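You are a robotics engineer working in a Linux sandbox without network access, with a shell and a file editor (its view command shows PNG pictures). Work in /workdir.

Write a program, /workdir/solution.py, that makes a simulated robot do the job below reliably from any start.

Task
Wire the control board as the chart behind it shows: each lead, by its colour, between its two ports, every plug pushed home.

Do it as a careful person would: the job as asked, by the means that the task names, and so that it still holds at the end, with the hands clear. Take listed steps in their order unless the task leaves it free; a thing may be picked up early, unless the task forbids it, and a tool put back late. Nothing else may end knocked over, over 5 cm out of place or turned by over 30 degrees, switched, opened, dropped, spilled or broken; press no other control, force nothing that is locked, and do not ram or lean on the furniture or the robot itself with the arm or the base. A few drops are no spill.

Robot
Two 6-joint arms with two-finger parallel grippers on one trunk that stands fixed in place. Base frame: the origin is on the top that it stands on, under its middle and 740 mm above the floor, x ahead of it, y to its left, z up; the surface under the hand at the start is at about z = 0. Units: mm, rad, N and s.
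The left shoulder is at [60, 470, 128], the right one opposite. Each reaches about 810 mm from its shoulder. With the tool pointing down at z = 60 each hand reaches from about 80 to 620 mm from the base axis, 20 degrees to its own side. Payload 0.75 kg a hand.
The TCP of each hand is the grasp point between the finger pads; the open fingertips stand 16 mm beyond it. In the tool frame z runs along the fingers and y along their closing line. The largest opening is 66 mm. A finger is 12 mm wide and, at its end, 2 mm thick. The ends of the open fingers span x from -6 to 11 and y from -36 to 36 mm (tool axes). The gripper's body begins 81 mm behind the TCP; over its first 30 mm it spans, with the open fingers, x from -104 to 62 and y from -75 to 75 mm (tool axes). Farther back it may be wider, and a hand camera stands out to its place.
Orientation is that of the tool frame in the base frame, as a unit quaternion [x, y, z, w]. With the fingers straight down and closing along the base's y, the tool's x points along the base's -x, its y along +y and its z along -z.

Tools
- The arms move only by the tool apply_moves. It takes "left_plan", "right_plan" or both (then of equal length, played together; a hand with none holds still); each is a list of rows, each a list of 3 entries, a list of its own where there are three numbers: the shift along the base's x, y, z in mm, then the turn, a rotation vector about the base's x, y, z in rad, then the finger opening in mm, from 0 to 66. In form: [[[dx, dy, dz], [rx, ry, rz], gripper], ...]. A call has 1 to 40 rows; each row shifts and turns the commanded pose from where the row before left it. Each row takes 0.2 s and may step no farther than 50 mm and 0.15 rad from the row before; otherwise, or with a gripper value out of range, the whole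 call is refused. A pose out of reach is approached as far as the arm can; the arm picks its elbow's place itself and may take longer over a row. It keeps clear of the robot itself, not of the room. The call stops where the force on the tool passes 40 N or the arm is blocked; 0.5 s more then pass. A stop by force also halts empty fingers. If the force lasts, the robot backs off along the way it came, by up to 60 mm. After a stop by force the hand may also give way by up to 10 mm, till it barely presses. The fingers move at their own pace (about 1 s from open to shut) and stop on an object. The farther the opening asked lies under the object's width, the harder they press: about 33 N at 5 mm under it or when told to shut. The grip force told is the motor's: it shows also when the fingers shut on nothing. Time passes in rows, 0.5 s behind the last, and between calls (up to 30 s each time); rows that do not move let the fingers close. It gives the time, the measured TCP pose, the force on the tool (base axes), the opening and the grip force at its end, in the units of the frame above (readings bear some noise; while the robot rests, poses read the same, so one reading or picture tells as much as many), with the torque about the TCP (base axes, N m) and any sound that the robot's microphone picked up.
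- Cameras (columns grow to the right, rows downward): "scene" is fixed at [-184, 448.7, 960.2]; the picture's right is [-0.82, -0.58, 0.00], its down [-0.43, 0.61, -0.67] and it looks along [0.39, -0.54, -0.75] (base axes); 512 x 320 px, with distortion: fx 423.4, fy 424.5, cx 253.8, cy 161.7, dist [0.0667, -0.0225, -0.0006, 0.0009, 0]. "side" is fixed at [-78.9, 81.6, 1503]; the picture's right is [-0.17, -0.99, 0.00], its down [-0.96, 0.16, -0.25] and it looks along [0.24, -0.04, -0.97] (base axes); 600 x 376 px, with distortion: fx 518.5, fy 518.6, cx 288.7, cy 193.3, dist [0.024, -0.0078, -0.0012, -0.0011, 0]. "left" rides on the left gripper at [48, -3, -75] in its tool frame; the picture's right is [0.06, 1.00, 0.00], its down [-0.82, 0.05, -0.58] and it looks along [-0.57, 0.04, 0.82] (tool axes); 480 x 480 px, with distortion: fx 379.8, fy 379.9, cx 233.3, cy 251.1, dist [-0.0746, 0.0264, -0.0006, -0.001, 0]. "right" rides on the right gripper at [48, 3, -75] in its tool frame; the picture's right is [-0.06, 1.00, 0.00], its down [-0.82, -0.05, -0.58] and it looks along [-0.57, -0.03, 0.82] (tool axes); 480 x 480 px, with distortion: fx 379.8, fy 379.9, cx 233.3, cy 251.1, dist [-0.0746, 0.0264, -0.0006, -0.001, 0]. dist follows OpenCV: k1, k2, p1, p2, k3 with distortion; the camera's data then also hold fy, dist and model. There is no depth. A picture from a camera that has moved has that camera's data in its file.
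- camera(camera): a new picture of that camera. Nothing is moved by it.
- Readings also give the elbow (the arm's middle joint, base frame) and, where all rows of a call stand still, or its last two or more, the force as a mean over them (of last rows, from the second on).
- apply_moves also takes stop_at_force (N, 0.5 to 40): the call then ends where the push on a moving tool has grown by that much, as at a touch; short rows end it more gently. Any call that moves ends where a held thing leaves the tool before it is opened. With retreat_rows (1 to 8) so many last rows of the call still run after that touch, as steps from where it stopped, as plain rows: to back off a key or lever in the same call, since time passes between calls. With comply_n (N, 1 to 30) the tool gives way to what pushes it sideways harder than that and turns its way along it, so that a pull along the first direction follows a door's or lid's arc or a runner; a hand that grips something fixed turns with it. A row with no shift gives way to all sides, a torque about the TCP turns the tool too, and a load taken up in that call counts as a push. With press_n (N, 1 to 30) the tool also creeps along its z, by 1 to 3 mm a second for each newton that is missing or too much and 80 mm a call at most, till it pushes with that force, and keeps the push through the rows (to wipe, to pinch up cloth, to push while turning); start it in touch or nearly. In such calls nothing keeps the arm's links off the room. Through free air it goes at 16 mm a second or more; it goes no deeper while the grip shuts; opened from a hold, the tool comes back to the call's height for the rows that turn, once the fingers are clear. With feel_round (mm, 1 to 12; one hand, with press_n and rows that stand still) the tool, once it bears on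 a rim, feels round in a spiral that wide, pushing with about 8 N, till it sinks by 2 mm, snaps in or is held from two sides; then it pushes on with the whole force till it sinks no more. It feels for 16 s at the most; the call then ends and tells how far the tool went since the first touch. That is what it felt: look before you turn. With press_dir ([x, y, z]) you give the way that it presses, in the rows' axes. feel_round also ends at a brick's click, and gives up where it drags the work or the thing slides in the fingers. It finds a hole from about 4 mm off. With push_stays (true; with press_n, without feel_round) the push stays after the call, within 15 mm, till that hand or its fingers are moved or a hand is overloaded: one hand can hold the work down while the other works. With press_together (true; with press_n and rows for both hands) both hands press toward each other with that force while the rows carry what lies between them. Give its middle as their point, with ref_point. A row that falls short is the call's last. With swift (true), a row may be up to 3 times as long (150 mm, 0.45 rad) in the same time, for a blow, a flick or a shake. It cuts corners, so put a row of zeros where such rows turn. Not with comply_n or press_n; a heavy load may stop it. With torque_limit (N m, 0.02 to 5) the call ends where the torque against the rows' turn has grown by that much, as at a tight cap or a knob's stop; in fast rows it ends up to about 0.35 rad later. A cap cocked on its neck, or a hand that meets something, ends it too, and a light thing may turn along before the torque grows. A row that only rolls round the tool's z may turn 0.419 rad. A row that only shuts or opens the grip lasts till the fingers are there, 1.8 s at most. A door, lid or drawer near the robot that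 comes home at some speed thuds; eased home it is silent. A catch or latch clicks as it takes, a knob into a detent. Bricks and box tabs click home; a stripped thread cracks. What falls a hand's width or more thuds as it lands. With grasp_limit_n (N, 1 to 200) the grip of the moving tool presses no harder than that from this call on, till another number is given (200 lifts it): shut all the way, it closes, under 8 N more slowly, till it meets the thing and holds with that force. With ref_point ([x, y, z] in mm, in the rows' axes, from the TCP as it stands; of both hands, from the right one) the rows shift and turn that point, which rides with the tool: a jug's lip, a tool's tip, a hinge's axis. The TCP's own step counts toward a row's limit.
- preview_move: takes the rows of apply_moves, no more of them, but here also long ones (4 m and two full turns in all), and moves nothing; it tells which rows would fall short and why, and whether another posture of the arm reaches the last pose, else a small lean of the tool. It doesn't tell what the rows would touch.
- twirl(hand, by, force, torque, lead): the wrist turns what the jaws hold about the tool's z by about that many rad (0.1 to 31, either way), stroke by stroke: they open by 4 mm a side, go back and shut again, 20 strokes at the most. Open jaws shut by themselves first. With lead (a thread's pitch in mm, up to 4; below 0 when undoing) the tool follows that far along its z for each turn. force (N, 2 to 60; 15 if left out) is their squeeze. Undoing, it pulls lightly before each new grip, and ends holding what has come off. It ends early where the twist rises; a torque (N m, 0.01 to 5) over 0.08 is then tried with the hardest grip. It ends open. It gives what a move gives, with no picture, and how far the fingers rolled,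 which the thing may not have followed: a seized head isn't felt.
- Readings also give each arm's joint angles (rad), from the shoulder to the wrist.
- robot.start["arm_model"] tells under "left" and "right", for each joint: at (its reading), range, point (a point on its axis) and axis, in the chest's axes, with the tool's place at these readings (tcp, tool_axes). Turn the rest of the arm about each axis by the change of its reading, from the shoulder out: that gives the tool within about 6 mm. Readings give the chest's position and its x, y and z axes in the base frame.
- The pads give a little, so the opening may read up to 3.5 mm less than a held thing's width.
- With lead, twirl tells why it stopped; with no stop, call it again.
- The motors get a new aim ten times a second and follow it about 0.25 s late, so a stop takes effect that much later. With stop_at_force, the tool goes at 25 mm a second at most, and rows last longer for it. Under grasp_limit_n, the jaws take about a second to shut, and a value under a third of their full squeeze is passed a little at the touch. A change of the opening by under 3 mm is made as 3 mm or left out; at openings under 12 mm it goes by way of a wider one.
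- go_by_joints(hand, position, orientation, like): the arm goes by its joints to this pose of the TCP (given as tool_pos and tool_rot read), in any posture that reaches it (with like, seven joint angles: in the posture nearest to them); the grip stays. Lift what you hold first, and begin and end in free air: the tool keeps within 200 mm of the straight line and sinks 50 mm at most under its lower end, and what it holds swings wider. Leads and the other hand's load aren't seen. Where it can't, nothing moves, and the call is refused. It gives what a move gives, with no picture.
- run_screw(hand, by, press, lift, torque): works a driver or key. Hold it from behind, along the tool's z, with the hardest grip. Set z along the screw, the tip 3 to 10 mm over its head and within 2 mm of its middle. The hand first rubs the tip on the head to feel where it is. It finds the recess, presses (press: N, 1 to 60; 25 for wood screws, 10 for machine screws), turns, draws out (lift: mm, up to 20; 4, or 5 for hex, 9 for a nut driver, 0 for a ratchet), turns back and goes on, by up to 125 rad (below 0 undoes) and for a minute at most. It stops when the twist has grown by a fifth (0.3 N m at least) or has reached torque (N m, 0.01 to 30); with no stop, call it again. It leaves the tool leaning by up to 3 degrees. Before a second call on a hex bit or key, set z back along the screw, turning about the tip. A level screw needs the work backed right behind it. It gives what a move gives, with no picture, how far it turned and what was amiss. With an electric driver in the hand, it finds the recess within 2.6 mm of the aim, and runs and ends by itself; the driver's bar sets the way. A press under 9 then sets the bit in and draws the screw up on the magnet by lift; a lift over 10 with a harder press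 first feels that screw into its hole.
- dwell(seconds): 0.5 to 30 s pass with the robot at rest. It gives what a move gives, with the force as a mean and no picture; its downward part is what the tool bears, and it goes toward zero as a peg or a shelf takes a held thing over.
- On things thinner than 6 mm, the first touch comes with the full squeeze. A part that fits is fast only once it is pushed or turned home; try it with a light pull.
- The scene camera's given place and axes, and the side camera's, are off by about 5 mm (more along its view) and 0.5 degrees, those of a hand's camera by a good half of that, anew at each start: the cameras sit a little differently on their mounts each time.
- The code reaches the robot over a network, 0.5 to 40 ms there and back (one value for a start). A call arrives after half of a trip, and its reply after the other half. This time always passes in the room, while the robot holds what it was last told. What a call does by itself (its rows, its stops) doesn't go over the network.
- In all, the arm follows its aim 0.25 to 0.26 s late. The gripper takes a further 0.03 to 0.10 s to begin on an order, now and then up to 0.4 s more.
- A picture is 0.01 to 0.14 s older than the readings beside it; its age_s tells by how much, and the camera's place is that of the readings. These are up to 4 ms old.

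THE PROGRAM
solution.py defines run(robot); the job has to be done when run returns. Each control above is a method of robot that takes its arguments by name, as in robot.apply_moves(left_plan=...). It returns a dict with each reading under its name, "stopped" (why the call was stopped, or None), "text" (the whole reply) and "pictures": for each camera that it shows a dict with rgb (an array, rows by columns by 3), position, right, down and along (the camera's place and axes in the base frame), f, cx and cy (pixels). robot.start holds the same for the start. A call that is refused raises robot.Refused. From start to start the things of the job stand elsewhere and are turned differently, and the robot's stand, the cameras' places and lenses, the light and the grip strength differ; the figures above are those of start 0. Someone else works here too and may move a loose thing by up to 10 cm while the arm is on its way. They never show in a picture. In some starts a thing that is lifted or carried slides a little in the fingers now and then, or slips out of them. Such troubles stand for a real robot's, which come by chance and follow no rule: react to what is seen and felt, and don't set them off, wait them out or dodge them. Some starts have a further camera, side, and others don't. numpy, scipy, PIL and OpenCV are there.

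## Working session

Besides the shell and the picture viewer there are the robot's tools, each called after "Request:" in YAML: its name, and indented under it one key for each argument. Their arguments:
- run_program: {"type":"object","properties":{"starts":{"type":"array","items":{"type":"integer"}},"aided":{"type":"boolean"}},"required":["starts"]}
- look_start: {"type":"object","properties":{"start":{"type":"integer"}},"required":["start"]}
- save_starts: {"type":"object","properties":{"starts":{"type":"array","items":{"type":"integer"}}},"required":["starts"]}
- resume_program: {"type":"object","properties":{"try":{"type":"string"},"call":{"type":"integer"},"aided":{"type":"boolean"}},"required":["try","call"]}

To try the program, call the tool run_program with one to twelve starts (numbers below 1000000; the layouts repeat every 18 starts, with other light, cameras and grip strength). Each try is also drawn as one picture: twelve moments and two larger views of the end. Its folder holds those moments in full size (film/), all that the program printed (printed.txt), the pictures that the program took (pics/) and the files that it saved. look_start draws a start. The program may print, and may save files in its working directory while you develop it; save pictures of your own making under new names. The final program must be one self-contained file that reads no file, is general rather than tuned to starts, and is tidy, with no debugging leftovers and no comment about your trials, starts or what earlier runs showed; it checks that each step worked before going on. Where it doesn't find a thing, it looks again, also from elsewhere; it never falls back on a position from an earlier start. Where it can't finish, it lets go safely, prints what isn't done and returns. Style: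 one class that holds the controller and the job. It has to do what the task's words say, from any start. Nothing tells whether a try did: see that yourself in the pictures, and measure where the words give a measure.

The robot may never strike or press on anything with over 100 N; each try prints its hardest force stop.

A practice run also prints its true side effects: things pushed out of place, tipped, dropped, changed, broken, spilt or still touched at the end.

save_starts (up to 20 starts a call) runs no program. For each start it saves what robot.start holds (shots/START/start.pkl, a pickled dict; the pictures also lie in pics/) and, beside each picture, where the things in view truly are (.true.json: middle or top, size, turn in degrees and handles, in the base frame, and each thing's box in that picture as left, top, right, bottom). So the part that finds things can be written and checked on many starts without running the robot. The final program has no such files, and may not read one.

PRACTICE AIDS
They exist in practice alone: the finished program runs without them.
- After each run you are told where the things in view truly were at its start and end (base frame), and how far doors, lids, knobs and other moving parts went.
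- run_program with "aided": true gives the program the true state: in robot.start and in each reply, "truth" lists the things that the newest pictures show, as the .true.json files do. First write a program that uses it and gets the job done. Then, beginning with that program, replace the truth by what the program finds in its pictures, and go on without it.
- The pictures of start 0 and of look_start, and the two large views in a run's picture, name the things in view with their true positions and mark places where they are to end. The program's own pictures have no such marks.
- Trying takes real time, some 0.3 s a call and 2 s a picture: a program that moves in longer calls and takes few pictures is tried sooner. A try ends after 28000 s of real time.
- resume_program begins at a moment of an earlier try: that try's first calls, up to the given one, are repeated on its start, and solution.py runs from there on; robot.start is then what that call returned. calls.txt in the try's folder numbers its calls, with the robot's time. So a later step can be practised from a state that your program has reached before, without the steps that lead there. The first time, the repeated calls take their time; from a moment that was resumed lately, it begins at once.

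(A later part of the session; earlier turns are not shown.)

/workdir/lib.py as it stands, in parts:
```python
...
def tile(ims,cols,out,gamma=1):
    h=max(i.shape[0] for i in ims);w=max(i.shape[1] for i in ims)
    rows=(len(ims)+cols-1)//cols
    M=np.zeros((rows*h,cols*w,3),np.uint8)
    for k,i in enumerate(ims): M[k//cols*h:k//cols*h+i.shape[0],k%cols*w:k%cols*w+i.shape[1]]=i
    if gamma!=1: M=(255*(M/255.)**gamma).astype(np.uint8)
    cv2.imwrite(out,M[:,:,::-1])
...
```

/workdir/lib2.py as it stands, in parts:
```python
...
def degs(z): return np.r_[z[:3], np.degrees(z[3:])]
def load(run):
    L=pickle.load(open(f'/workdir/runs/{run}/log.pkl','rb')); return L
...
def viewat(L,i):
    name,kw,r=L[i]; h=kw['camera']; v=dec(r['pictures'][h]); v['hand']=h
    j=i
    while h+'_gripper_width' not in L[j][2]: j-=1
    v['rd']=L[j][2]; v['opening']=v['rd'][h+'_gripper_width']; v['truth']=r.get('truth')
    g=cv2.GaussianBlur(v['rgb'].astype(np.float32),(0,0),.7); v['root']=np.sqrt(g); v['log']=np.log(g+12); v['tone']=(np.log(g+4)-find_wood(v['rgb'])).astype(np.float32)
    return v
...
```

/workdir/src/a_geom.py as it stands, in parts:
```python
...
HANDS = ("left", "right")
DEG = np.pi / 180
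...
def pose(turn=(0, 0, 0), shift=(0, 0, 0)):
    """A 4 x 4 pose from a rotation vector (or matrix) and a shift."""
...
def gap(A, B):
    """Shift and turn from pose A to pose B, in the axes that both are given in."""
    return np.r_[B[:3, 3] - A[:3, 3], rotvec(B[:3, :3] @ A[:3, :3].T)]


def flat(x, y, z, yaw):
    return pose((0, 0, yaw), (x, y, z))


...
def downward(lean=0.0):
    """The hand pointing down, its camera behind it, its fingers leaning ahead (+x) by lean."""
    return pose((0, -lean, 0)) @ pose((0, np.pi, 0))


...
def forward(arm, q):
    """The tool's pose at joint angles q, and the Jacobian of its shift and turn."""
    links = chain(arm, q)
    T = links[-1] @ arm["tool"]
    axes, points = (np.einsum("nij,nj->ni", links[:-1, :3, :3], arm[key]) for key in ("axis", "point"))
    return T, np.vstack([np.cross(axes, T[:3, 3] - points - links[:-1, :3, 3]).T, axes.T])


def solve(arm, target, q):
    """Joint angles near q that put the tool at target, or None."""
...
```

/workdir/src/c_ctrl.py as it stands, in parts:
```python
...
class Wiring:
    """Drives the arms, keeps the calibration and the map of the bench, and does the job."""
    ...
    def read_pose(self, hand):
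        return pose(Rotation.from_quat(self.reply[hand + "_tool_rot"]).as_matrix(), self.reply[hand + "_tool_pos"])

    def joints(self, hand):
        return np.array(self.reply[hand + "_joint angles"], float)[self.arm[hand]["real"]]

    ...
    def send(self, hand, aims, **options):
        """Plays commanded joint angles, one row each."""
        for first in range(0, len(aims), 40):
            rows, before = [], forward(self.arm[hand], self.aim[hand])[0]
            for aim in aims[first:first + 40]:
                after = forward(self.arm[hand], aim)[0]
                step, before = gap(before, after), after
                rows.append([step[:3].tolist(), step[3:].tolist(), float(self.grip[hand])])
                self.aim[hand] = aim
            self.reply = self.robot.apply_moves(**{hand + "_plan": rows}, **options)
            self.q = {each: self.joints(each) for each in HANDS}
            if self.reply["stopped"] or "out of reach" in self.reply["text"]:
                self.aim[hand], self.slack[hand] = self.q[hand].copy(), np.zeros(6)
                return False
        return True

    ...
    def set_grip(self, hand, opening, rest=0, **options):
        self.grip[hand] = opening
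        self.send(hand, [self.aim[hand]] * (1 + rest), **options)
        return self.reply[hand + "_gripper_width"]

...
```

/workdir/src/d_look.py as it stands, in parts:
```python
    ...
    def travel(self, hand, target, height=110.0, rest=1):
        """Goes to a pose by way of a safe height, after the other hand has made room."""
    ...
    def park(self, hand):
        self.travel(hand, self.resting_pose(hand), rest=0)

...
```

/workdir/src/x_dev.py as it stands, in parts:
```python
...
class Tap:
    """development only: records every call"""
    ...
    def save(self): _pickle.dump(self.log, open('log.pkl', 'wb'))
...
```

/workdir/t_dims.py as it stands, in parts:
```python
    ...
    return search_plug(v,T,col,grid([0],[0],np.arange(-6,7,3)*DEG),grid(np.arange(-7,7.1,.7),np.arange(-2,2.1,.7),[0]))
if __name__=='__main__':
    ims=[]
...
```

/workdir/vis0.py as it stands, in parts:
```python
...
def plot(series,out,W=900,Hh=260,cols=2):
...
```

```bash
cd /workdir; for s in 12 14 15; do echo == $s; cut -c1-200 runs/009_start$s/out.txt | sed 's/the commanded pose is now the measured one//; s/array//'; done
```

```text
== 12
[8] found right [426.6 -46.7   0.   -0. ]
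[22] calib right True
[36] calib left True
[58] PLUG white 5 left [390.6   8.8] [ 1.   0.9  0.8 -0.2  1.3  1.1]
[60]    lying 1.0 [ 0.4 -0.1  0.3]
[62]    lying 0.87 [ 0.4 -0.4  0.2]
[66]    lying 0.99 [ 1.1 -0.3  0.5]
[67]    gripped 14.8 [ 0.7  0.   0.5 -0.  -0.   0. ]
[69]    held 0.77 [ 0.3 -0.   0.4  0.1 -0.4  0.1]
[69] TRIAL white 5 (0, 0) 22 3
[71]    held 0.83 [-0.2 -0.   0.1  0.1  0.4 -0.4]
[73]    held 0.91 [-0.3 -0.   0.4 -0.1  0.1 -0. ]
[73]  at 10 0 [-12.5   3.2  -5.3   0.2   0.5  -0.2] (([-11. ,   2.3,  -5. ,  -0.1]), 90)
[74]  start [-2.2 -0.9  0.2  0.1 -0.1 -0.5]
[75]       !! ['the left tool went since the first touch: [7.4, 0.7, -2.0]']
[75]  RESULT False [ 5.   0.5 -3.5  3.   2.4 -0.5] t 17.4 [-15.99, 8.12, -0.98]
[76]    held 0.81 [-4.1  0.2  2.  -0.5 -3.6  1. ]
[76]  seen 0 [ 5.   0.5 -3.5  3.   2.4 -0.5] (([ 4. ,  0.3, -2. , -0.1]), 94)
[77]       !! ['stopped in row 3 (left hand): the force on the tool passed its limit at 40 N (the readings are from after the stop); ']
[77]  AGAIN False [ 6.1  0.5 -2.8  3.2  2.8 -0.4] [-18.73, 12.27, 2.52]
[79]    held 0.51 [-1.5 -0.1  0.9 -0.2  2.5  0.3]
[79]  seen (([ 4. ,  0.7, -2. ,  0.9]), 95)
[85]  pull (np.float64(0.3), 9.7) (np.float64(0.9), 10.1) (np.float64(0.5), 12.7) (np.float64(1.4), 16.3) (np.float64(2.3), 17.1) (np.float64(14.9), 6.6)
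[85] TRIAL white 5 (np.float64(-1.4), np.float64(-2.4)) 28 4
[87]    held 0.75 [-3.2  0.1  0.6 -0.1 -1.3  0.3]
[89]    held 0.93 [-0.7  0.   1.3 -0.3 -3.4  0. ]
[89]  at 10 4 [-12.1  -1.8   4.5  -0.4  -0.2  -0.2] (([-10.9,  -2.1,   4. ,  -0.1]), 97)
[91]  start [-1.4 -1.2 -4.2  0.1  0.1 -0.1]
[92]       !! ['the left tool went since the first touch: [1.3, -3.8, -3.0]']
[92]  RESULT False [  0.7 -11.2   5.4  -1.    1.5  -2. ] t 10.5 [-13.95, 2.57, -0.05]
[93]    held 0.86 [ -1.8  -0.    4.1   0.1 -14.8   0.4]
[93]  seen 0 [  0.7 -11.2   5.4  -1.    1.5  -2. ] (([  1.1, -11.5,   6. ,  -1.1]), 102)
[105]  pull (np.float64(0.8), -2.5) (np.float64(0.4), -4.2) (np.float64(0.5), 0.0) (np.float64(0.6), 0.3) (np.float64(0.4), 2.1) (np.float64(0.5), 4.1) (np.float64(0.7), 4.0) (np.float64(0.9), 6.4) (n
[105] TRIAL white 5 (0, 0) 28 0
[107]    held 0.95 [ -1.4   0.    3.5  -0.1 -17.3   0.2]
[108]    held 0.95 [-0.   0.   0.  -0.  -0.2  0. ]
[108]  at 10 7 [-45.6  -0.6  22.8  -0.4 -18.2   0.4] (([-42.9,  -0.7,  17. ,   0.9]), 105)
[108]  start [-45.6  -0.6  22.8  -0.4 -18.2   0.4]
[109]  RESULT False [ 24.3  -2.3  41.4  -2.2 -18.9   0.4] t 3.6 [-4.64, 7.78, -1.58]
[110]    held 0.29 [-0.3  0.   0.3  0.1 -1.5  0.1]
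[110]  seen 12 [ 23.5  -2.3  41.5  -2.2 -19.    0.4] (([27.3, -2.2, 35. , -0.1]), 106)
[111]       !! ['left hand out of reach, approached as far as the arm can: row 5 (row 5: the arm is stretched; short by 0.0 mm and 0.0 rad)']
[111]  AGAIN False [ 48.2  -3.4  41.2  -2.5 -19.1   0. ] [-5.45, 7.86, -0.58]
[113]    held 0.46 [ 7.2 -0.  -6.2  0.  32.  -0. ]
[113]  seen (([52.3, -3.2, 34. , -0.1]), 106)
[115] PLUG orange 6 right [331.7 -96.3] [ 0.9  0.6  1.3 -0.2  1.1  1.1]
[117]    lying 0.96 [ 0.7 -2.  -0.8]
[119]    lying 0.93 [ 1.  -2.   2.1]
[124]    lying 0.94 [ 1.8 -0.9  0.2]
[125]    gripped 11.4 [-0.7 -0.  -0.5 -0.   0.2 -0. ]
[127]    held 0.85 [ 0.  -0.   0.2 -0.  -0.2  0.1]
[127] TRIAL orange 6 (0, 0) 22 3
[128]       !! ['right hand out of reach, approached as far as the arm can: row 7 (row 7: the arm would meet the other arm; short by 4.0 mm and 0.035 rad)']
[128] no way
[130]       !! ['right hand out of reach, approached as far as the arm can: row 1 (row 1: the arm would meet the other arm; short by 31.0 mm and 0.017 rad)']
[132]       !! ['right hand out of reach, approached as far as the arm can: row 1 (row 1: the arm would meet the other arm; short by 36.0 mm and 0.017 rad)']
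== 14
[8] found right [426.3 -42.3   0.   -0. ]
[22] calib right True
[36] calib left True
[59] PLUG white 5 left [340.3   4. ] [ 1.   0.9  0.8 -0.2  1.3  1.1]
[61]    lying 1.0 [1.3 1.5 0.2]
[63]    lying 0.87 [0.5 0.5 0.4]
[68]    lying 0.91 [ 1.1 -0.   0.3]
[69]    gripped 14.9 [-0.5 -0.   0.3  0.   0.4  0. ]
[71]    held 1.0 [-0.3 -0.1  0.1  0.3  0.1  0.1]
[71] TRIAL white 5 (0, 0) 22 3
[73]    held 0.95 [-0.3 -0.   0.2  0.1  0.2 -0.4]
[75]    held 0.97 [-0.2 -0.   0.4 -0.   0.  -0. ]
[75]  at 10 0 [-12.2   3.   -4.4   0.2   0.1  -0.5] (([-13.9,  -3.9,  -5. ,  -0.6]), 90)
[77]  start [-1.5 -0.1  0.8  0.1 -0.1 -0. ]
[78]       !! ['the left tool went since the first touch: [9.5, 0.9, -0.7]', 'heard: snap', 'stopped in row 3 (left hand): it sank and bears again, or is held from two sides; the commanded pose is now
[78]  RESULT True [ 8.1 -0.4  0.   0.5  2.8 -0.9] t 7.3 [-14.77, 10.14, -1.43]
[79]    held 0.92 [-0.6  0.   0.3 -0.2 -0.3  0.5]
[79]  seen 0 [ 8.1 -0.4  0.   0.5  2.8 -0.9] (([ 6.1, -7.2,  1. , -0.6]), 88)
[87]       !! ['heard: pop']
[87]  pull (np.float64(0.5), 5.3) (np.float64(0.3), 9.5) (np.float64(0.6), 12.5) (np.float64(0.2), 12.0) (np.float64(1.5), 16.0) (np.float64(2.5), 17.4) (np.float64(4.1), 16.1) (np.float64(18.5), 4.5)
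[87] TRIAL white 5 (np.float64(1.3), np.float64(1.1)) 28 4
[89]    held 1.0 [-0.4 -0.1  0.4  0.1 -0.5 -0.2]
[91]    held 0.9 [-0.1 -0.   0.1  0.   0.  -0. ]
[91]  at 10 4 [-11.9  -1.6   8.1  -0.7   0.   -0.1] (([-13.9,  -8.1,   8. ,  -0.6]), 90)
[93]  start [-2.1 -0.2  0.6 -0.2 -0.1 -0.2]
[94]       !! ['the left tool went since the first touch: [2.3, -2.2, -8.1]']
[94]  RESULT False [ 1.2 -9.2  3.2 -2.2  1.3 -2.6] t 13.3 [-12.74, 0.85, 1.66]
[95]    held 0.98 [ -2.2   0.1   5.1  -0.1 -19.1   0.7]
[95]  seen 0 [ 1.2 -9.2  3.2 -2.2  1.3 -2.6] (([ -3. , -15.6,   3. ,  -1.6]), 106)
[108]  pull (np.float64(-0.6), -4.3) (np.float64(0.1), -3.8) (np.float64(0.2), -3.9) (np.float64(-0.5), 0.3) (np.float64(-0.4), 2.9) (np.float64(0.7), 0.8) (np.float64(0.2), 3.6) (np.float64(0.3), 4.5
[108] TRIAL white 5 (0, 0) 28 0
[110]    held 0.95 [ -2.1   0.1   5.   -0.2 -22.5   0.6]
[111]    held 0.98 [ 0.   0.   0.  -0.   0.1  0.1]
[111]  at 10 7 [-48.    0.8  27.9  -1.  -23.3   0.9] (([-49.1,  -5.2,  20. ,   0.4]), 108)
[111]  start [-48.    0.8  27.9  -1.  -23.3   0.9]
[112]  RESULT False [ 22.2  -0.7  49.3  -2.6 -24.2   1.7] t 3.6 [-3.96, 6.21, -1.12]
[113]    held 0.46 [  3.5  -0.1  -3.4  -0.1 -20.9   0.7]
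[113]  seen 12 [ 21.4  -0.9  50.1  -2.5 -24.4   1.7] (([20.8, -8.7, 41. ,  0.4]), 109)
[114]       !! ['left hand out of reach, approached as far as the arm can: row 7 (row 7: the arm is stretched; short by 0.0 mm and 0.0 rad)']
[114]  AGAIN False [ 58.6   0.9  47.6  -2.1 -24.    2.3] [-5.91, 7.94, -0.69]
[116]    held 0.41 [ 0.   0.   0.  -0.1 -0.7  0.2]
[116]  seen (([56.9, -5.7, 39. ,  1.4]), 109)
[118] PLUG orange 6 right [ 396. -113.] [ 0.9  0.7  1.3 -0.3  1.1  1.1]
[119]       !! ['right hand out of reach, approached as far as the arm can: row 17 (row 17: the arm would meet the other arm; short by 6.0 mm and 0.035 rad)']
[120] PLUG orange 8 right [ 405.  -405.1] [ 0.8  0.4  1.7 -0.3  0.9  1. ]
[122]    lying 1.0 [ 2.3 -2.9  1.1]
[124]    lying 0.77 [ 1.5 -1.3 -1.6]
[129]    lying 0.52 [ 1.6 -0.7 -1.7]
[130]    gripped 11.4 [ 0.1 -0.   0.4 -0.   0.  -0. ]
[132]    held 0.43 [ 0.5 -0.   0.1 -0.  -0.2 -0.1]
[132] TRIAL orange 8 (0, 0) 22 3
[134]    held 0.91 [-0.   0.  -0.1 -0.  -0.2 -0.1]
[136]    held 0.86 [ 0.  -0.   0.1 -0.   0.4 -0.2]
[136]  at 10 5 [-12.8  -3.6  -4.   -0.8   0.6   0.1] (([-17.2, -10.7,  -4. ,  -0.6]), 89)
[138]  start [-2.2  0.7 -2.  -0.1  0.   0. ]
[139]       !! ['the right tool went since the first touch: [10.2, -0.2, -1.6]', 'heard: snap', 'stopped in row 3 (right hand): it sank and bears again, or is held from two sides; the commanded pose i
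[139]  RESULT True [11.3  0.6 -1.1  0.8  1.1  0.4] t 8.4 [-13.5, -4.9, 1.99]
[140]    held 0.69 [ -5.5  -0.   12.2   0.1 -26.   -0.3]
[140]  seen 5 [11.7  0.4 -1.   0.8  1.1  0.4] (([ 4.6, -6.9, -0. , -0.6]), 90)
[146]       !! ['heard: pop']
[146]  pull (np.float64(-0.5), 3.2) (np.float64(-0.7), 6.5) (np.float64(-0.7), 10.9) (np.float64(0.4), 13.3) (np.float64(2.8), 13.0) (np.float64(12.8), 2.6)
[146] TRIAL orange 8 (np.float64(1.3), np.float64(1.1)) 28 4
[148]    held 0.92 [-1.8 -0.   0.2 -0.  -1.2  0.1]
[150]    held 0.71 [-0.   0.1  0.3 -0.  -1.1  0.1]
[150]  at 10 7 [-12.    0.5   0.2   0.1   0.    0.2] (([-17.3,  -5.6,   0.9,  -0.6]), 92)
[152]  start [-1.7  1.2 -0.8  0.3  0.2 -0.2]
[153]       !! ['the right tool went since the first touch: [10.7, -0.2, -1.8]', 'heard: snap', 'stopped in row 3 (right hand): it sank and bears again, or is held from two sides; the commanded pose i
[153]  RESULT True [11.9  0.8  0.2  0.7  2.1  0. ] t 4.1 [-15.24, -6.84, -2.41]
[154]    held 0.63 [ -4.6   0.  -10.4  -0.1  24.5  -0.4]
[154]  seen 4 [11.2  0.1 -0.4  0.6  2.1  0.1] (([ 4.5, -7. ,  1. , -0.6]), 89)
[160]       !! ['heard: pop']
[160]  pull (np.float64(0.5), 3.1) (np.float64(-0.3), 7.5) (np.float64(0.2), 12.6) (np.float64(1.3), 12.6) (np.float64(3.6), 12.1) (np.float64(13.4), 3.5)
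[160] TRIAL orange 8 (0, 0) 28 0
[162]    held 0.89 [-1.9  0.   0.  -0.  -1.2 -0. ]
[164]    held 0.79 [-0.4  0.1  0.1  0.   0.5  0.1]
[164]  at 10 7 [-13.4   0.9   2.2   0.4  -0.2  -0.2] (([-18.5,  -5.7,   3. ,  -0.7]), 91)
[166]  start [-1.8  1.   1.6 -0.   0.4  0.4]
[167]  RESULT False [ 9.6 10.2  3.1  0.2  2.8  0.3] t 3.0 [-25.39, -10.74, -0.17]
[168]    held 0.83 [ -9.6   0.1   2.9   0.1 -26.3  -0.4]
[168]  seen 0 [ 9.6 10.2  3.1  0.2  2.8  0.3] (([-3.5,  1.8,  2. , -3.7]), 107)
[169]       !! ['stopped in row 3 (right hand): the force on the tool passed its limit at 40 N (the readings are from after the stop); ']
[169]  AGAIN False [9.3 9.9 3.1 0.1 2.9 0.3] [-37.07, -15.6, 1.93]
[171]    held 0.8 [ -9.6   0.1   2.9   0.1 -26.2  -0.3]
[171]  seen (([-4.5,  2.9,  2. , -3.7]), 107)
[174] PLUG blue 2 left [169.7 232. ] [ 0.8  0.4  1.7 -0.2  0.9  1. ]
== 15
[8] found right [419.8 -41.6  -0.   -0.1]
[22] calib right True
[36] calib left True
[58] PLUG white 5 left [336.  -21.1] [ 1.   0.9  0.8 -0.2  1.3  1.1]
[60]    lying 1.0 [ 1.   1.4 -0.2]
[62]    lying 0.89 [0.3 0.5 0.2]
[67]    lying 0.94 [1.  0.  0.3]
[68]    gripped 14.8 [ 0.4 -0.   0.2  0.  -0.1  0. ]
[70]    held 1.0 [ 0.2  0.1  0.1  0.1 -0.4  0.1]
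[70] TRIAL white 5 (0, 0) 22 3
[72]    held 0.92 [-0.3 -0.1  0.7  0.1 -2.4 -0.2]
[74]    held 1.05 [-0.2 -0.   0.3 -0.1 -0.3 -0.1]
[74]  at 10 5 [-14.4   2.   -6.2   0.5   0.3   0.1] (([-7.2,  2.3, -6. ,  0.4]), 90)
[76]  start [-1.   0.4 -0.9  0.3 -0.3 -0.1]
[77]       !! ['the left tool went since the first touch: [6.6, 0.7, 1.2]', 'stopped in row 3 (left hand): the force on the tool passed its limit at 40 N (the readings are from after the stop); the co
[77]  RESULT False [ 5.1 -0.2 -0.8  2.9  3.3 -1.2] t 13.9 [-15.91, 8.25, -0.75]
[78]    held 0.98 [-1.6 -0.   0.4 -0.5 -0.4  0.4]
[78]  seen 0 [ 5.1 -0.2 -0.8  2.9  3.3 -1.2] (([10.8,  0.1,  1. , -0.6]), 87)
[79]       !! ['left hand out of reach, approached as far as the arm can: row 4 (row 4: the arm is stretched; short by 0.0 mm and 0.0 rad)']
[79]  AGAIN False [ 7.2 -1.3 -0.2  3.8  5.2 -0.9] [-14.71, 15.28, 1.1]
[81]    held 0.9 [-1.7  0.1  0.8 -0.5 -1.2  0.6]
[81]  seen (([11.8,  0.5,  2. ,  0.4]), 85)
[93]  pull (np.float64(-0.1), -17.3) (np.float64(0.4), -9.0) (np.float64(1.2), -7.1) (np.float64(1.0), -3.8) (np.float64(0.6), -1.1) (np.float64(1.6), 1.4) (np.float64(1.1), 4.2) (np.float64(1.5), 5.5
[93] TRIAL white 5 (np.float64(-2.0), np.float64(-1.2)) 28 4
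[95]    held 0.98 [-1.4  0.1  0.3 -0.4 -3.   0.4]
[97]    held 0.93 [-0.2 -0.   0.5 -0.2 -0.1  0.1]
[97]  at 10 6 [-11.1  -2.1   6.2  -0.7  -0.   -0.1] (([-4.2, -1.7,  7. ,  0.4]), 90)
[98]  start [-2.1 -1.7 -1.3  0.  -0.3 -0. ]
[99]       !! ['left hand out of reach, approached as far as the arm can: row 3 (row 3: the arm is stretched; short by 0.0 mm and 0.0 rad)', 'the left tool went since the first touch: [3.3, 1.8, 6.7]'
[99]  RESULT False [ 3.2 -3.8  2.7  2.5  3.  -2.6] t 17.5 [-14.81, 3.0, -0.99]
[100]    held 0.75 [-1.7 -0.   1.2 -0.2  1.1 -0.2]
[100]  seen 0 [ 3.2 -3.8  2.7  2.5  3.  -2.6] (([ 6.8, -3.8,  5. , -2.6]), 79)
[101]       !! ['left hand out of reach, approached as far as the arm can: row 1 (row 1: the arm is stretched; short by 0.0 mm and 0.0 rad)']
[101]  AGAIN False [ 4.1 -5.   5.2  2.5  2.9 -2.7] None
[103]    held 0.98 [-3.2 -0.1 -1.6 -0.   9.7 -0.3]
[103]  seen (([ 6.8, -3.8,  7. , -2.6]), 77)
[117]  pull (np.float64(0.0), -17.7) (np.float64(1.2), -9.4) (np.float64(1.1), -5.2) (np.float64(1.1), -4.7) (np.float64(1.2), -1.5) (np.float64(-0.9), 0.6) (np.float64(0.2), 2.6) (np.float64(0.1), 5.
[117] TRIAL white 5 (0, 0) 28 0
[119]    held 0.86 [-2.   0.4 -3.3 -0.2  6.4  0. ]
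[121]    held 0.94 [-1.  -0.4  1.2  0.1  1.7 -0.2]
[121]  at 10 0 [-8.2 -0.8  4.1 -0.8 -0.5 -0.4] (([-2.2, -1. ,  7. , -0.6]), 88)
[123]  start [-1.1 -1.7  0.1 -0.2  0.2 -0. ]
[124]  RESULT False [  0.8 -28.2 -10.1  -0.4   4.1  -3. ] t 2.9 [-23.87, 14.85, 1.35]
[125]    held 0.94 [-1.2 -0.3  1.2  0.2  1.7  0.8]
[125]  seen 0 [  0.8 -28.2 -10.1  -0.4   4.1  -3. ] (([  6.9, -28.3,  -6. ,  -1.6]), 84)
[127] PLUG orange 6 right [371.3 -67.9] [ 1.   0.6  1.3 -0.3  1.   1.1]
[128]       !! ['right hand out of reach, approached as far as the arm can: row 13 (row 13: the arm would meet the other arm; short by 3.0 mm and 0.017 rad)']
[129] PLUG orange 8 right [ 314.5 -351.9] [ 0.8  0.4  1.7 -0.3  0.8  1. ]
[131]    lying 1.0 [ 2.  -3.9  0.5]
[133]    lying 0.61 [ 0.8 -1.9 -1.8]
[138]    lying 0.58 [ 0.8 -1.4  2.1]
[139]    gripped 11.2 [ 1.1  0.   0.4  0.  -0.2  0. ]
[141]    held 0.68 [ 1.  -0.2 -7.  -0.  14.4 -0.2]
[141] TRIAL orange 8 (0, 0) 22 3
[143]    held 0.63 [ 0.2  0.1  0.4 -0.  -0.9 -0.2]
[145]    held 0.64 [ -1.2  -0.1   6.1   0.  -13.5  -0.1]
[145]  at 10 4 [-13.5  -0.7  -3.7  -0.1   0.6  -0.2] (([-6.5, -0.6, -1. ,  0.4]), 103)
[147]  start [-0.6 -0.4  0.2 -0.6 -0.4  0.7]
[148]       !! ['the right tool went since the first touch: [1.8, 6.7, -1.6]']
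[148]  RESULT False [ 4.   7.1  1.1  0.1 -1.   2. ] t 17.5 [-12.26, -3.07, -3.15]
[149]    held 0.83 [ -2.3  -0.2   8.3   0.1 -23.5  -0.5]
[149]  seen 0 [ 4.   7.1  1.1  0.1 -1.   2. ] (([9.4, 9.6, 4. , 5.4]), 113)
[150]       !! ['stopped in row 4 (right hand): the force on the tool passed its limit at 45 N (the readings are from after the stop) (hand on the other arm); the commanded pose is now the measured on
[150]  AGAIN False [ 3.5  8.1 -0.3 -0.6  0.2  3.4] [-17.77, -5.96, 3.75]
[152]    held 0.55 [-1.6 -0.2 -0.1  0.  -0.9 -0.4]
[152]  seen (([ 9.3, 10.4,  4. ,  7.4]), 113)
[158]  pull (np.float64(0.4), 2.4) (np.float64(2.8), 2.6) (np.float64(5.6), 3.0) (np.float64(7.5), 4.3) (np.float64(10.3), 4.2) (np.float64(12.8), 5.0)
[158] TRIAL orange 8 (np.float64(1.5), np.float64(-0.7)) 28 4
[160]    held 0.62 [ -1.4   0.1   7.5  -0.1 -25.2   0.3]
[161]       !! ['stopped in row 6 (right hand): the force on the tool passed its limit at 45 N (the readings are from after the stop) (hand on the other arm); the commanded pose is now the measured on
[162]    held 0.78 [-0.2  0.   0.2 -0.   0.7 -0.1]
[162]  at 10 0 [-31.2   9.1   1.   -0.9  -1.    7.6] (([-24.7,   9.2,   3. ,   7.4]), 87)
[163]       !! ['stopped in row 4 (right hand): the force on the tool passed its limit at 51 N (the readings are from after the stop) (hand on the other arm); the commanded pose is now the measured on
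[163]  start [-32.    9.9  -1.1  -1.3   0.8   9.2]
[164]       !! ['the right tool went since the first touch: [22.0, 0.8, 1.2]', 'stopped in row 3 (right hand): the force on the tool passed its limit at 40 N (the readings are from after the stop) (ha
[164]  RESULT False [-6.7 15.6  4.5  1.4 -4.7 19.8] t 14.7 [-13.32, -5.4, -2.38]
[165]    held 0.7 [-0.1 -0.2  0.1  0.   0.6 -0.4]
[165]  seen 0 [-6.7 15.6  4.5  1.4 -4.7 19.8] (([-0.1, 15.6,  5. , 20.4]), 91)
[170]  pull (np.float64(2.2), 3.2) (np.float64(4.3), 5.1) (np.float64(7.5), 4.9) (np.float64(9.6), 5.4) (np.float64(13.3), 5.0)
[170] TRIAL orange 8 (0, 0) 28 0
[172]    held 0.75 [-0.1  0.   0.2 -0.   0.5  0.1]
[173]       !! ['stopped in row 5 (right hand): the force on the tool passed its limit at 40 N (the readings are from after the stop) (hand on the other arm); the commanded pose is now the measured on
[174]    held 0.78 [-0.1  0.   0.2 -0.   0.2  0.1]
[174]  at 10 0 [-27.8   8.7   5.8   0.1   0.2   6.9] (([-20.9,   8.7,   8. ,   6.4]), 87)
[175]       !! ['stopped in row 4 (right hand): the force on the tool passed its limit at 44 N (the readings are from after the stop) (hand on the other arm); the commanded pose is now the measured on
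[175]  start [-23.9   9.3   5.5  -1.1   0.6   9.3]
[176]       !! ['stopped in row 6 (right hand): the force on the tool passed its limit at 41 N (the readings are from after the stop) (hand on the other arm); the commanded pose is now the measured on
[176]  RESULT False [-16.8  10.9   5.7  -2.2   1.9  16.1] t 1.7 [-14.0, -11.2, 0.08]
[177]    held 0.77 [-0.  -0.1  0.1 -0.   0.6 -0.2]
[177]  seen 0 [-16.8  10.9   5.7  -2.2   1.9  16.1] (([-9.5, 10.5,  9. , 15.4]), 85)
[179]       !! ['right hand out of reach, approached as far as the arm can: row 2 (row 2: the arm would meet the other arm; short by 20.0 mm and 0.0 rad)']
[180] PLUG blue 2 left [165.4 249. ] [ 0.8  0.4  1.7 -0.2  0.9  1. ]
[182]       !! ['right hand out of reach, approached as far as the arm can: row 1 (row 1: the arm would meet the other arm; short by 32.0 mm and 0.017 rad)']
```

```bash
cd /workdir && cat > t_fric.py <<'E'
from lib2 import *
import glob
def rows_of(run):
    L=load(run)
    class R: start=dict(L[0][2],pictures={h:L[0][2]['pictures'][h] for h in HANDS})
    w=Wiring(R); out=[]; cmd={h:forward(w.arm[h],w.aim[h])[0] for h in HANDS}; aim=dict(w.aim); qprev=dict(w.q); last={h:np.zeros(6) for h in HANDS}
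    for i,(n,kw,r) in enumerate(L):
        if n!='apply_moves': continue
        h='left' if 'left_plan' in kw else 'right'; w.reply=r; q=w.joints(h); A=[aim[h]]
        for s,t,g in kw[h+'_plan']:
            cmd[h]=pose(pose(t)[:3,:3]@cmd[h][:3,:3],cmd[h][:3,3]+s); a=solve(w.arm[h],cmd[h],A[-1]); A.append(A[-1] if a is None else a)
        bad=r['stopped'] or 'out of reach' in r['text'] or 'press_n' in kw
        aim[h]=q.copy() if bad else A[-1]; cmd[h]=forward(w.arm[h],aim[h])[0]
        J=forward(w.arm[h],q)[1]; J[:3]/=1000; tau=J.T@np.r_[r[h+'_force'],r[h+'_torque']]
        D=np.diff(A,axis=0); rest=int(np.abs(D[-1]).max()<1e-5); D=D[np.abs(D).max(1)>1e-5]
        out.append(dict(i=i,h=h,q=q,e=aim[h]-q,tau=tau,bad=bool(bad),dq=q-qprev[h],last=D[-1] if len(D) else np.zeros(6),n=len(D),rest=rest,T=forward(w.arm[h],q)[0],arm=w.arm[h],e0=A[0]-qprev[h])); qprev[h]=q
    return out
if __name__=='__main__':
    import matplotlib; matplotlib.use('Agg'); import matplotlib.pyplot as plt
    fig,ax=plt.subplots(2,6,figsize=(19,7))
    for s in range(12,18):
        R=rows_of(f'009_start{s}'); k=[i for i,r in enumerate(R) if r['bad']]; R=R[:k[0]] if k else R
        e=np.array([r['e'] for r in R]); t=np.array([r['tau'] for r in R]); l=np.array([r['last'] for r in R]); rad=np.array([np.linalg.norm(r['T'][:2,3]-r['arm']['point'][0][:2]) for r in R])
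        print(s,len(R),'K',np.array([np.polyfit(e[:,j],-t[:,j],1) for j in range(6)]).T)
        for j in range(6):
            ax[0,j].plot(np.degrees(e[:,j]),t[:,j],'.'); m=np.abs(l[:,j])>.3*DEG
            ax[1,j].scatter(rad[m],np.degrees(e[m,j]),c=['rb'[int(x>0)] for x in l[m,j]],s=8)
    plt.tight_layout(); plt.savefig('v/a.png',dpi=80)
E
python3 t_fric.py
```

```text
Traceback (most recent call last):
  File "/workdir/t_fric.py", line 19, in <module>
    import matplotlib; matplotlib.use('Agg'); import matplotlib.pyplot as plt
    ^^^^^^^^^^^^^^^^^
ModuleNotFoundError: No module named 'matplotlib'
```

```bash
cd /workdir && cat >> lib.py <<'E'
def scatter(series,w=300,h=260,title=''):
    im=np.full((h,w,3),255,np.uint8); X=np.concatenate([s[0] for s in series]); Y=np.concatenate([s[1] for s in series])
    x0,x1,y0,y1=X.min(),X.max()+1e-9,Y.min(),Y.max()+1e-9
    f=lambda x,y:(int(35+(x-x0)/(x1-x0)*(w-45)),int(h-20-(y-y0)/(y1-y0)*(h-35)))
    for v in np.linspace(y0,y1,5): cv2.line(im,f(x0,v),f(x1,v),(225,)*3); cv2.putText(im,'%.3g'%v,(0,f(x0,v)[1]),0,.33,(0,0,0))
    for v in np.linspace(x0,x1,4): cv2.putText(im,'%.3g'%v,(f(v,y0)[0]-14,h-5),0,.33,(0,0,0))
    for x,y,c in series:
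        for a,b in zip(x,y): cv2.circle(im,f(a,b),2,c,-1)
    cv2.putText(im,title,(60,10),0,.4,(0,0,0)); return im
COL=[(220,0,0),(0,0,220),(0,160,0),(200,150,0),(180,0,180),(0,170,170),(90,90,90),(0,0,0)]
E
python3 - <<'E'
s=open('t_fric.py').read(); s=s[:s.index("if __name__")]+'''if __name__=='__main__':
    from lib import scatter,COL
    S=[[] for _ in range(12)]
    for s in range(12,18):
        R=rows_of(f'009_start{s}'); k=[i for i,r in enumerate(R) if r['bad']]; R=R[:k[0]] if k else R
        e=np.array([r['e'] for r in R]); t=np.array([r['tau'] for r in R]); l=np.array([r['last'] for r in R]); rad=np.array([np.linalg.norm(r['T'][:2,3]-r['arm']['point'][0][:2]) for r in R])
        print(s,len(R),'K',np.array([np.polyfit(e[:,j],-t[:,j],1) for j in range(6)])[:,0])
        for j in range(6):
            S[j].append((np.degrees(e[:,j]),t[:,j],COL[s-12])); m=np.abs(l[:,j])>.3*DEG
            S[6+j].append((rad[m],np.degrees(e[m,j]),COL[s-12]))
    tile([scatter(x,260,300,str(k)) for k,x in enumerate(S)],6,'v/a.png')
'''
open('t_fric.py','w').write(s)
E
python3 t_fric.py
```

```text
12 41 K [ -6.92  18.26  33.52   6.41 -15.73   0.31]
13 43 K [ -4.34   9.63  32.47   3.62 -24.55  -0.6 ]
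14 44 K [  4.27  10.07  34.17   2.41 -25.39  -0.03]
15 43 K [ -8.2    8.96  54.52   1.96 -37.67  -0.03]
16 43 K [  2.15  -3.5   44.97   3.01 -39.26  -0.29]
17 43 K [27.39 10.59 16.21  1.16  0.24 -0.56]
```

View /workdir/v/a.png

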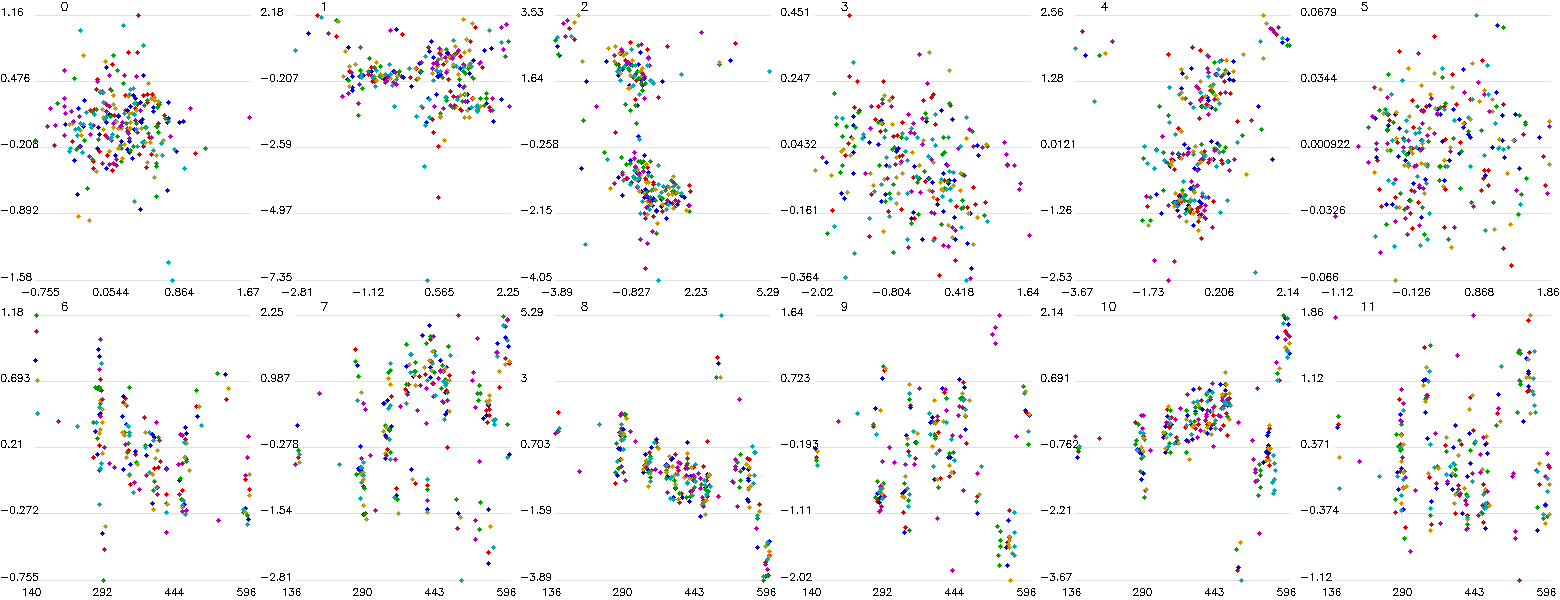

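```bash
cd /workdir && python3 - <<'E'
s=open('t_fric.py').read()
s=s.replace("out.append(dict(i=i,","out.append(dict(read=w.read_pose(h),cmd=c0,F=np.r_[r[h+'_force'],r[h+'_torque']],i=i,").replace("        aim[h]=q.copy()","        c0=cmd[h].copy(); aim[h]=q.copy()")
open('t_fric.py','w').write(s)
E
python3 - <<'E'
from t_fric import *
for s in (12,13):
  R=rows_of(f'009_start{s}')
  for r in R[:60:5]: print(r['i'],r['h'][0],r['q'],'model-read',degs(gap(r['read'],r['T'])),'cmd-read',degs(gap(r['read'],r['cmd'])).round(1))
st=load('009_start12')[0][2]; print({k:np.array(v).round(4).tolist() for k,v in st['arm_model']['left'].items()})
E
```

```text
1 l [ 0.25 -0.27  1.81  0.01  1.6   0.25] model-read [-0.54  0.23  0.27 -0.06 -0.11  0.05] cmd-read [-2.6  1.6 -0.1  0.4 -0.6 -0.1]
9 r [0.74 0.17 1.49 0.09 1.55 0.77] model-read [ 0.03  0.    0.07  0.05 -0.08 -0.07] cmd-read [-1.4 -0.9  4.3  0.6 -0.7  0.3]
19 r [ 0.76  0.26  1.83 -0.17  0.91  0.88] model-read [0.29 0.12 0.53 0.05 0.   0.12] cmd-read [ 1.5  1.7 -8.4 -1.   0.5 -0.3]
29 l [ 0.65  0.03  2.07 -0.06  0.78  0.14] model-read [-0.63 -0.2  -0.75  0.09  0.11 -0.13] cmd-read [ 0.3 -1.  -6.5  0.9 -0.1  0.3]
39 l [0.83 0.58 0.7  0.24 2.06 0.94] model-read [-0.55 -0.32  0.32 -0.07 -0.09 -0.05] cmd-read [-1.5 -0.4 -1.8  0.  -0.1 -0.3]
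48 r [ 0.31 -0.53  2.02  0.12  1.94  0.36] model-read [-0.1  -0.34 -0.03 -0.07 -0.04  0.07] cmd-read [-4.6 -0.1 -7.9 -0.8  0.5  0.4]
57 l [ 1.13 -0.23  1.83 -0.03  1.55  2.69] model-read [-0.31 -0.01  0.15 -0.01 -0.03  0.06] cmd-read [-2.1  2.9 -1.9 -1.6  0.2  0.1]
65 l [ 0.9   0.65  1.33  0.12  0.92 -0.55] model-read [ 0.39  0.1   0.38 -0.03 -0.02 -0.03] cmd-read [ 0.8  1.3 -5.7  0.9 -0.5  0.5]
74 l [ 1.06  0.89  0.83 -0.25  1.29  1.1 ] model-read [-0.28 -0.36  0.1   0.04 -0.09 -0.08] cmd-read [ 3.5 -3.2  3.   0.  -0.3  0.6]
81 l [ 1.04  0.98  0.64 -0.23  1.43  1.04] model-read [-0.36 -0.27  0.08 -0.08 -0.04 -0.14] cmd-read [-4.7 -0.2  0.9  0.4  0.6  0.2]
86 l [ 1.12  0.78  1.   -0.26  1.25  1.19] model-read [-0.26 -0.24  0.15 -0.07 -0.01 -0.01] cmd-read [-1.1 -2.8 12.6 -1.4 -0.7  0.1]
94 l [ 1.04  0.94  0.69 -0.19  1.36  1.02] model-read [-0.49 -0.1   0.08 -0.07 -0.05  0.05] cmd-read [-2.2  0.1  0.9  0.1  0.2  0.1]
1 l [ 0.25 -0.27  1.81  0.02  1.6   0.25] model-read [ 0.09 -0.3  -0.47 -0.07  0.02  0.03] cmd-read [-2.2  0.4 -0.6  0.5 -0.5 -0.1]
9 r [0.74 0.13 1.55 0.05 1.51 0.79] model-read [ 0.22 -0.44 -0.2  -0.03 -0.08  0.13] cmd-read [-1.9  0.4  3.   0.5 -0.5  0.3]
19 r [ 0.76  0.24  1.87 -0.21  0.87  0.91] model-read [ 0.13 -0.12 -0.07  0.01 -0.03  0.09] cmd-read [ 1.3  3.  -9.5 -1.1  0.7  0. ]
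29 l [ 0.64  0.02  2.08 -0.05  0.79  0.08] model-read [ 0.17 -0.54  0.45 -0.14 -0.06 -0.12] cmd-read [ 1.  -0.1 -7.9  0.9  0.1  0.4]
39 l [0.83 0.58 0.71 0.25 2.07 0.88] model-read [-0.28 -0.12 -0.57  0.03  0.05 -0.12] cmd-read [-2.6 -1.7 -0.1  0.4  0.2 -0.3]
48 r [ 0.34 -0.54  2.06  0.09  1.9   0.41] model-read [ 0.16  0.01 -0.13 -0.07 -0.01  0.11] cmd-read [-0.9  1.2 -6.8 -0.6  0.3  0.3]
57 l [ 1.12 -0.23  1.84 -0.02  1.56  2.64] model-read [-0.21 -0.21 -0.17  0.04  0.06  0.04] cmd-read [-2.   2.1  0.5 -1.7  0.1  0.1]
65 l [ 1.01  0.67  1.3   0.16  0.99 -0.74] model-read [-0.01  0.16 -0.62 -0.02  0.06  0.05] cmd-read [ 1.6 -6.1  0.8 -0.1 -1.7  0. ]
73 l [ 1.06  0.87  0.88 -0.25  1.29  1.07] model-read [-0.46 -0.38 -0.32  0.05  0.01 -0.08] cmd-read [ 3.8 -4.2  1.   0.1  0.3  0.4]
80 l [ 1.03  0.91  0.8  -0.21  1.32  1.01] model-read [ 0.26  0.64 -0.65  0.11 -0.02  0.07] cmd-read [-5.4 -3.6  1.1 -0.3 -0.2 -0.4]
85 l [ 1.03  0.87  0.87 -0.23  1.29  1.03] model-read [-0.39 -0.26 -0.22 -0.04  0.07 -0.06] cmd-read [-17.7 -12.6   2.2  -0.9   0.5  -1.5]
90 l [ 1.04  0.83  0.94 -0.25  1.26  1.07] model-read [ 0.49 -0.21  0.25  0.01 -0.09  0.01] cmd-read [-25.4 -16.7  -0.4  -0.9   1.   -2.2]Traceback (most recent call last):
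  File "<stdin>", line 5, in <module>
numpy._core._exceptions._UFuncOutputCastingError: Cannot cast ufunc 'multiply' output from dtype('float64') to dtype('bool') with casting rule 'same_kind'
```

```bash
cd /workdir && cat > t_k.py <<'E'
from t_fric import *
from lib import scatter,COL
S=[[] for _ in range(6)]; X=[];Y=[]
for s in range(12,18):
    R=rows_of(f'009_start{s}'); de=[];dt=[]
    for a,b in zip(R,R[1:]):
        if a['h']==b['h'] and not a['bad'] and not b['bad'] and np.linalg.norm(gap(a['cmd'],b['cmd'])[:3])<25 and np.linalg.norm(gap(a['T'],b['T'])[:3])<12: de.append(b['e']-a['e']); dt.append(b['tau']-a['tau']); X.append(np.r_[de[-1]]); Y.append(dt[-1])
    de=np.array(de);dt=np.array(dt)
    for j in range(6): S[j].append((np.degrees(de[:,j]),dt[:,j],COL[s-12]))
X=np.array(X);Y=np.array(Y); print(len(X)); print(np.linalg.lstsq(X,-Y,rcond=None)[0].T.round(0))
tile([scatter(x,260,300,str(k)) for k,x in enumerate(S)],6,'v/a.png')
R=rows_of('009_start14')
for r in R:
    if 76<r['i']<88 or 140<r['i']<147: print(r['i'],degs(gap(r['read'],r['cmd'])).round(1),np.degrees(r['e']).round(1),r['F'])
E
python3 t_k.py
```

```text
266
[[106.   8.   2.  34.   1. -27.]
 [ 19.  16.  36.  18.  14.  -0.]
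 [  8. -60.  65.  52. 129.  -4.]
 [ 36.  -2.   1.  17.   4.  -0.]
 [ 11. -58.  38.  22. 109.  13.]
 [ -1.  -0.   1.   3.   2.   4.]]
77 [ 6.1 -2.8 13.  -0.7 -0.9  0.1] [-0.3  0.2 -2.7 -0.1  1.4 -0.4] [-2.2   1.7  -0.1  -0.1  -0.13  0.  ]
78 [-4.2 -2.4 11.8 -0.9 -3.7  1.4] [0. 0. 0. 0. 0. 0.] [ 2.5  -6.6   7.9   0.17 -0.05  0.05]
80 [-2.7 -0.1 -0.1  0.3  0.4 -0. ] [ 0.1  0.  -0.1  0.2  0.5  0. ] [ 5.3  -9.    6.2   0.13 -0.06 -0.01]
81 [-5.1 -0.3 -0.   0.4  0.7 -0. ] [ 0.3  0.1 -0.3  0.3  1.   0.1] [  9.5  -12.2    4.1    0.07  -0.07  -0.07]
82 [-7.5 -0.5 -0.   0.5  0.9 -0. ] [ 0.5 -0.2  0.2  0.4  0.8  0.3] [ 12.5  -14.     3.6    0.09  -0.05  -0.12]
83 [-9.7 -0.8 -0.2  0.5  1.1 -0.1] [ 0.7 -0.3  0.3  0.6  1.1  0.4] [ 12.   -14.     4.8    0.03  -0.05  -0.12]
84 [-11.6  -1.2  -0.2   0.7   1.3   0.1] [ 0.8 -0.1 -0.2  0.7  1.6  0.5] [ 16.   -17.8    2.5   -0.01  -0.09  -0.18]
85 [-12.7  -1.6   0.1   0.7   1.5   0.2] [ 0.9 -0.1 -0.1  0.8  1.8  0.6] [ 17.4  -18.3    2.2   -0.01  -0.12  -0.18]
86 [-13.6  -1.6  -0.    0.7   1.5   0.1] [ 0.9 -0.3  0.3  0.9  1.6  0.7] [ 16.1  -18.2    2.2    0.02  -0.09  -0.21]
87 [-1.7 -1.   6.8 -0.3  0.1  0.1] [ 0.1 -0.4 -0.6  0.2  0.9  0. ] [ 4.5  -7.2  -0.9  -0.03 -0.07 -0.01]
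141 [-3.2  0.7 -0.6  0.   0.3  0. ] [ 0.2 -0.2  0.3  0.3  0.   0. ] [ 3.2   0.8   5.5  -0.07  0.02 -0.05]
142 [-5.6  0.8 -0.4 -0.1  0.7  0.1] [ 0.4 -0.3  0.5  0.5  0.4  0. ] [ 6.5   4.3   3.6  -0.05  0.01 -0.07]
143 [-8.   1.  -0.3 -0.2  0.8 -0. ] [ 0.6 -0.5  0.7  0.6  0.5  0.2] [10.9   7.3   1.9  -0.04  0.    0.  ]
144 [-10.4   1.   -0.4  -0.2   0.9  -0.1] [ 0.8 -0.7  1.1  0.5  0.4  0.5] [13.3   6.4  -0.2   0.14 -0.15  0.08]
145 [-9.9  1.1 -0.  -0.1  0.8 -0. ] [ 0.8 -0.7  1.1  0.5  0.4  0.5] [13.    6.3   1.1   0.05 -0.07 -0.01]
146 [-2.8  0.2  2.4  0.2 -0.  -0.1] [ 0.2 -0.7  0.5  0.  -0.   0.3] [ 2.6   2.9  -0.7   0.08 -0.08  0.05]
```

View /workdir/v/a.png

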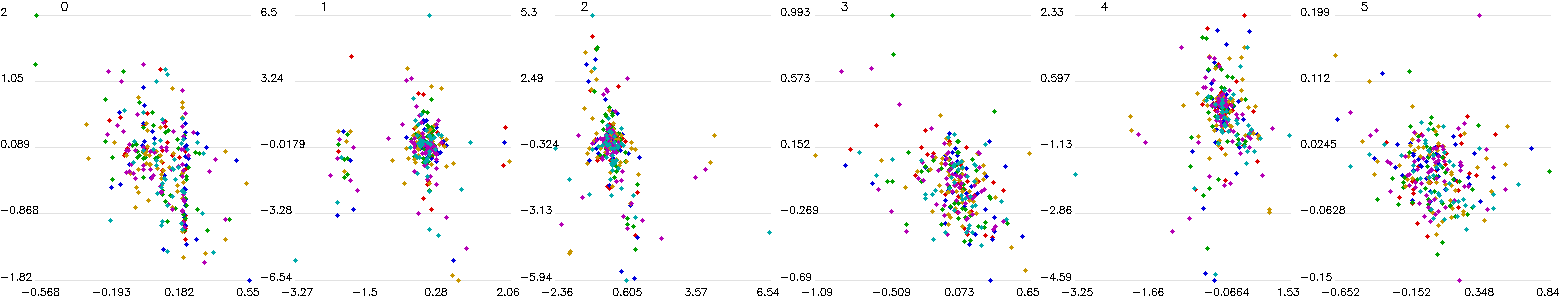

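```bash
cd /workdir && cat > src/e6.py <<'E'
def job(tap):
    w=Wiring(tap); D=[]
    for h,x,y in (('left',330,290),('left',345,40),('right',330,-150)):
        w.travel(h,flat(x,y,90,0)@downward(15*DEG),rest=2); w.set_grip(h,30)
        for j,st in enumerate((.1,.3,.2,.15,.15)):
            for d in [1]*8+[-1]*14+[1]*12+[-1]*6:
                a=w.aim[h].copy(); a[j]+=d*st*DEG; w.send(h,[a]*3); r=w.reply
                D.append(dict(h=h,y=y,j=j,aim=a,q=w.q[h],T=w.read_pose(h),F=np.r_[r.get(h+'_mean force',r[h+'_force']),r[h+'_torque']],t=r['t']))
        if y==40: w.park(h)
    _pickle.dump((D,w.arm),open('D.pkl','wb'))
def run(robot):
    tap=Tap(robot)
    try: job(tap)
    finally: tap.save()
E
cat src/a_geom.py src/b_plug.py src/c_ctrl.py src/d_look.py src/e_hand.py src/x_dev.py src/e6.py > solution.py
```

```text
(no output)
```

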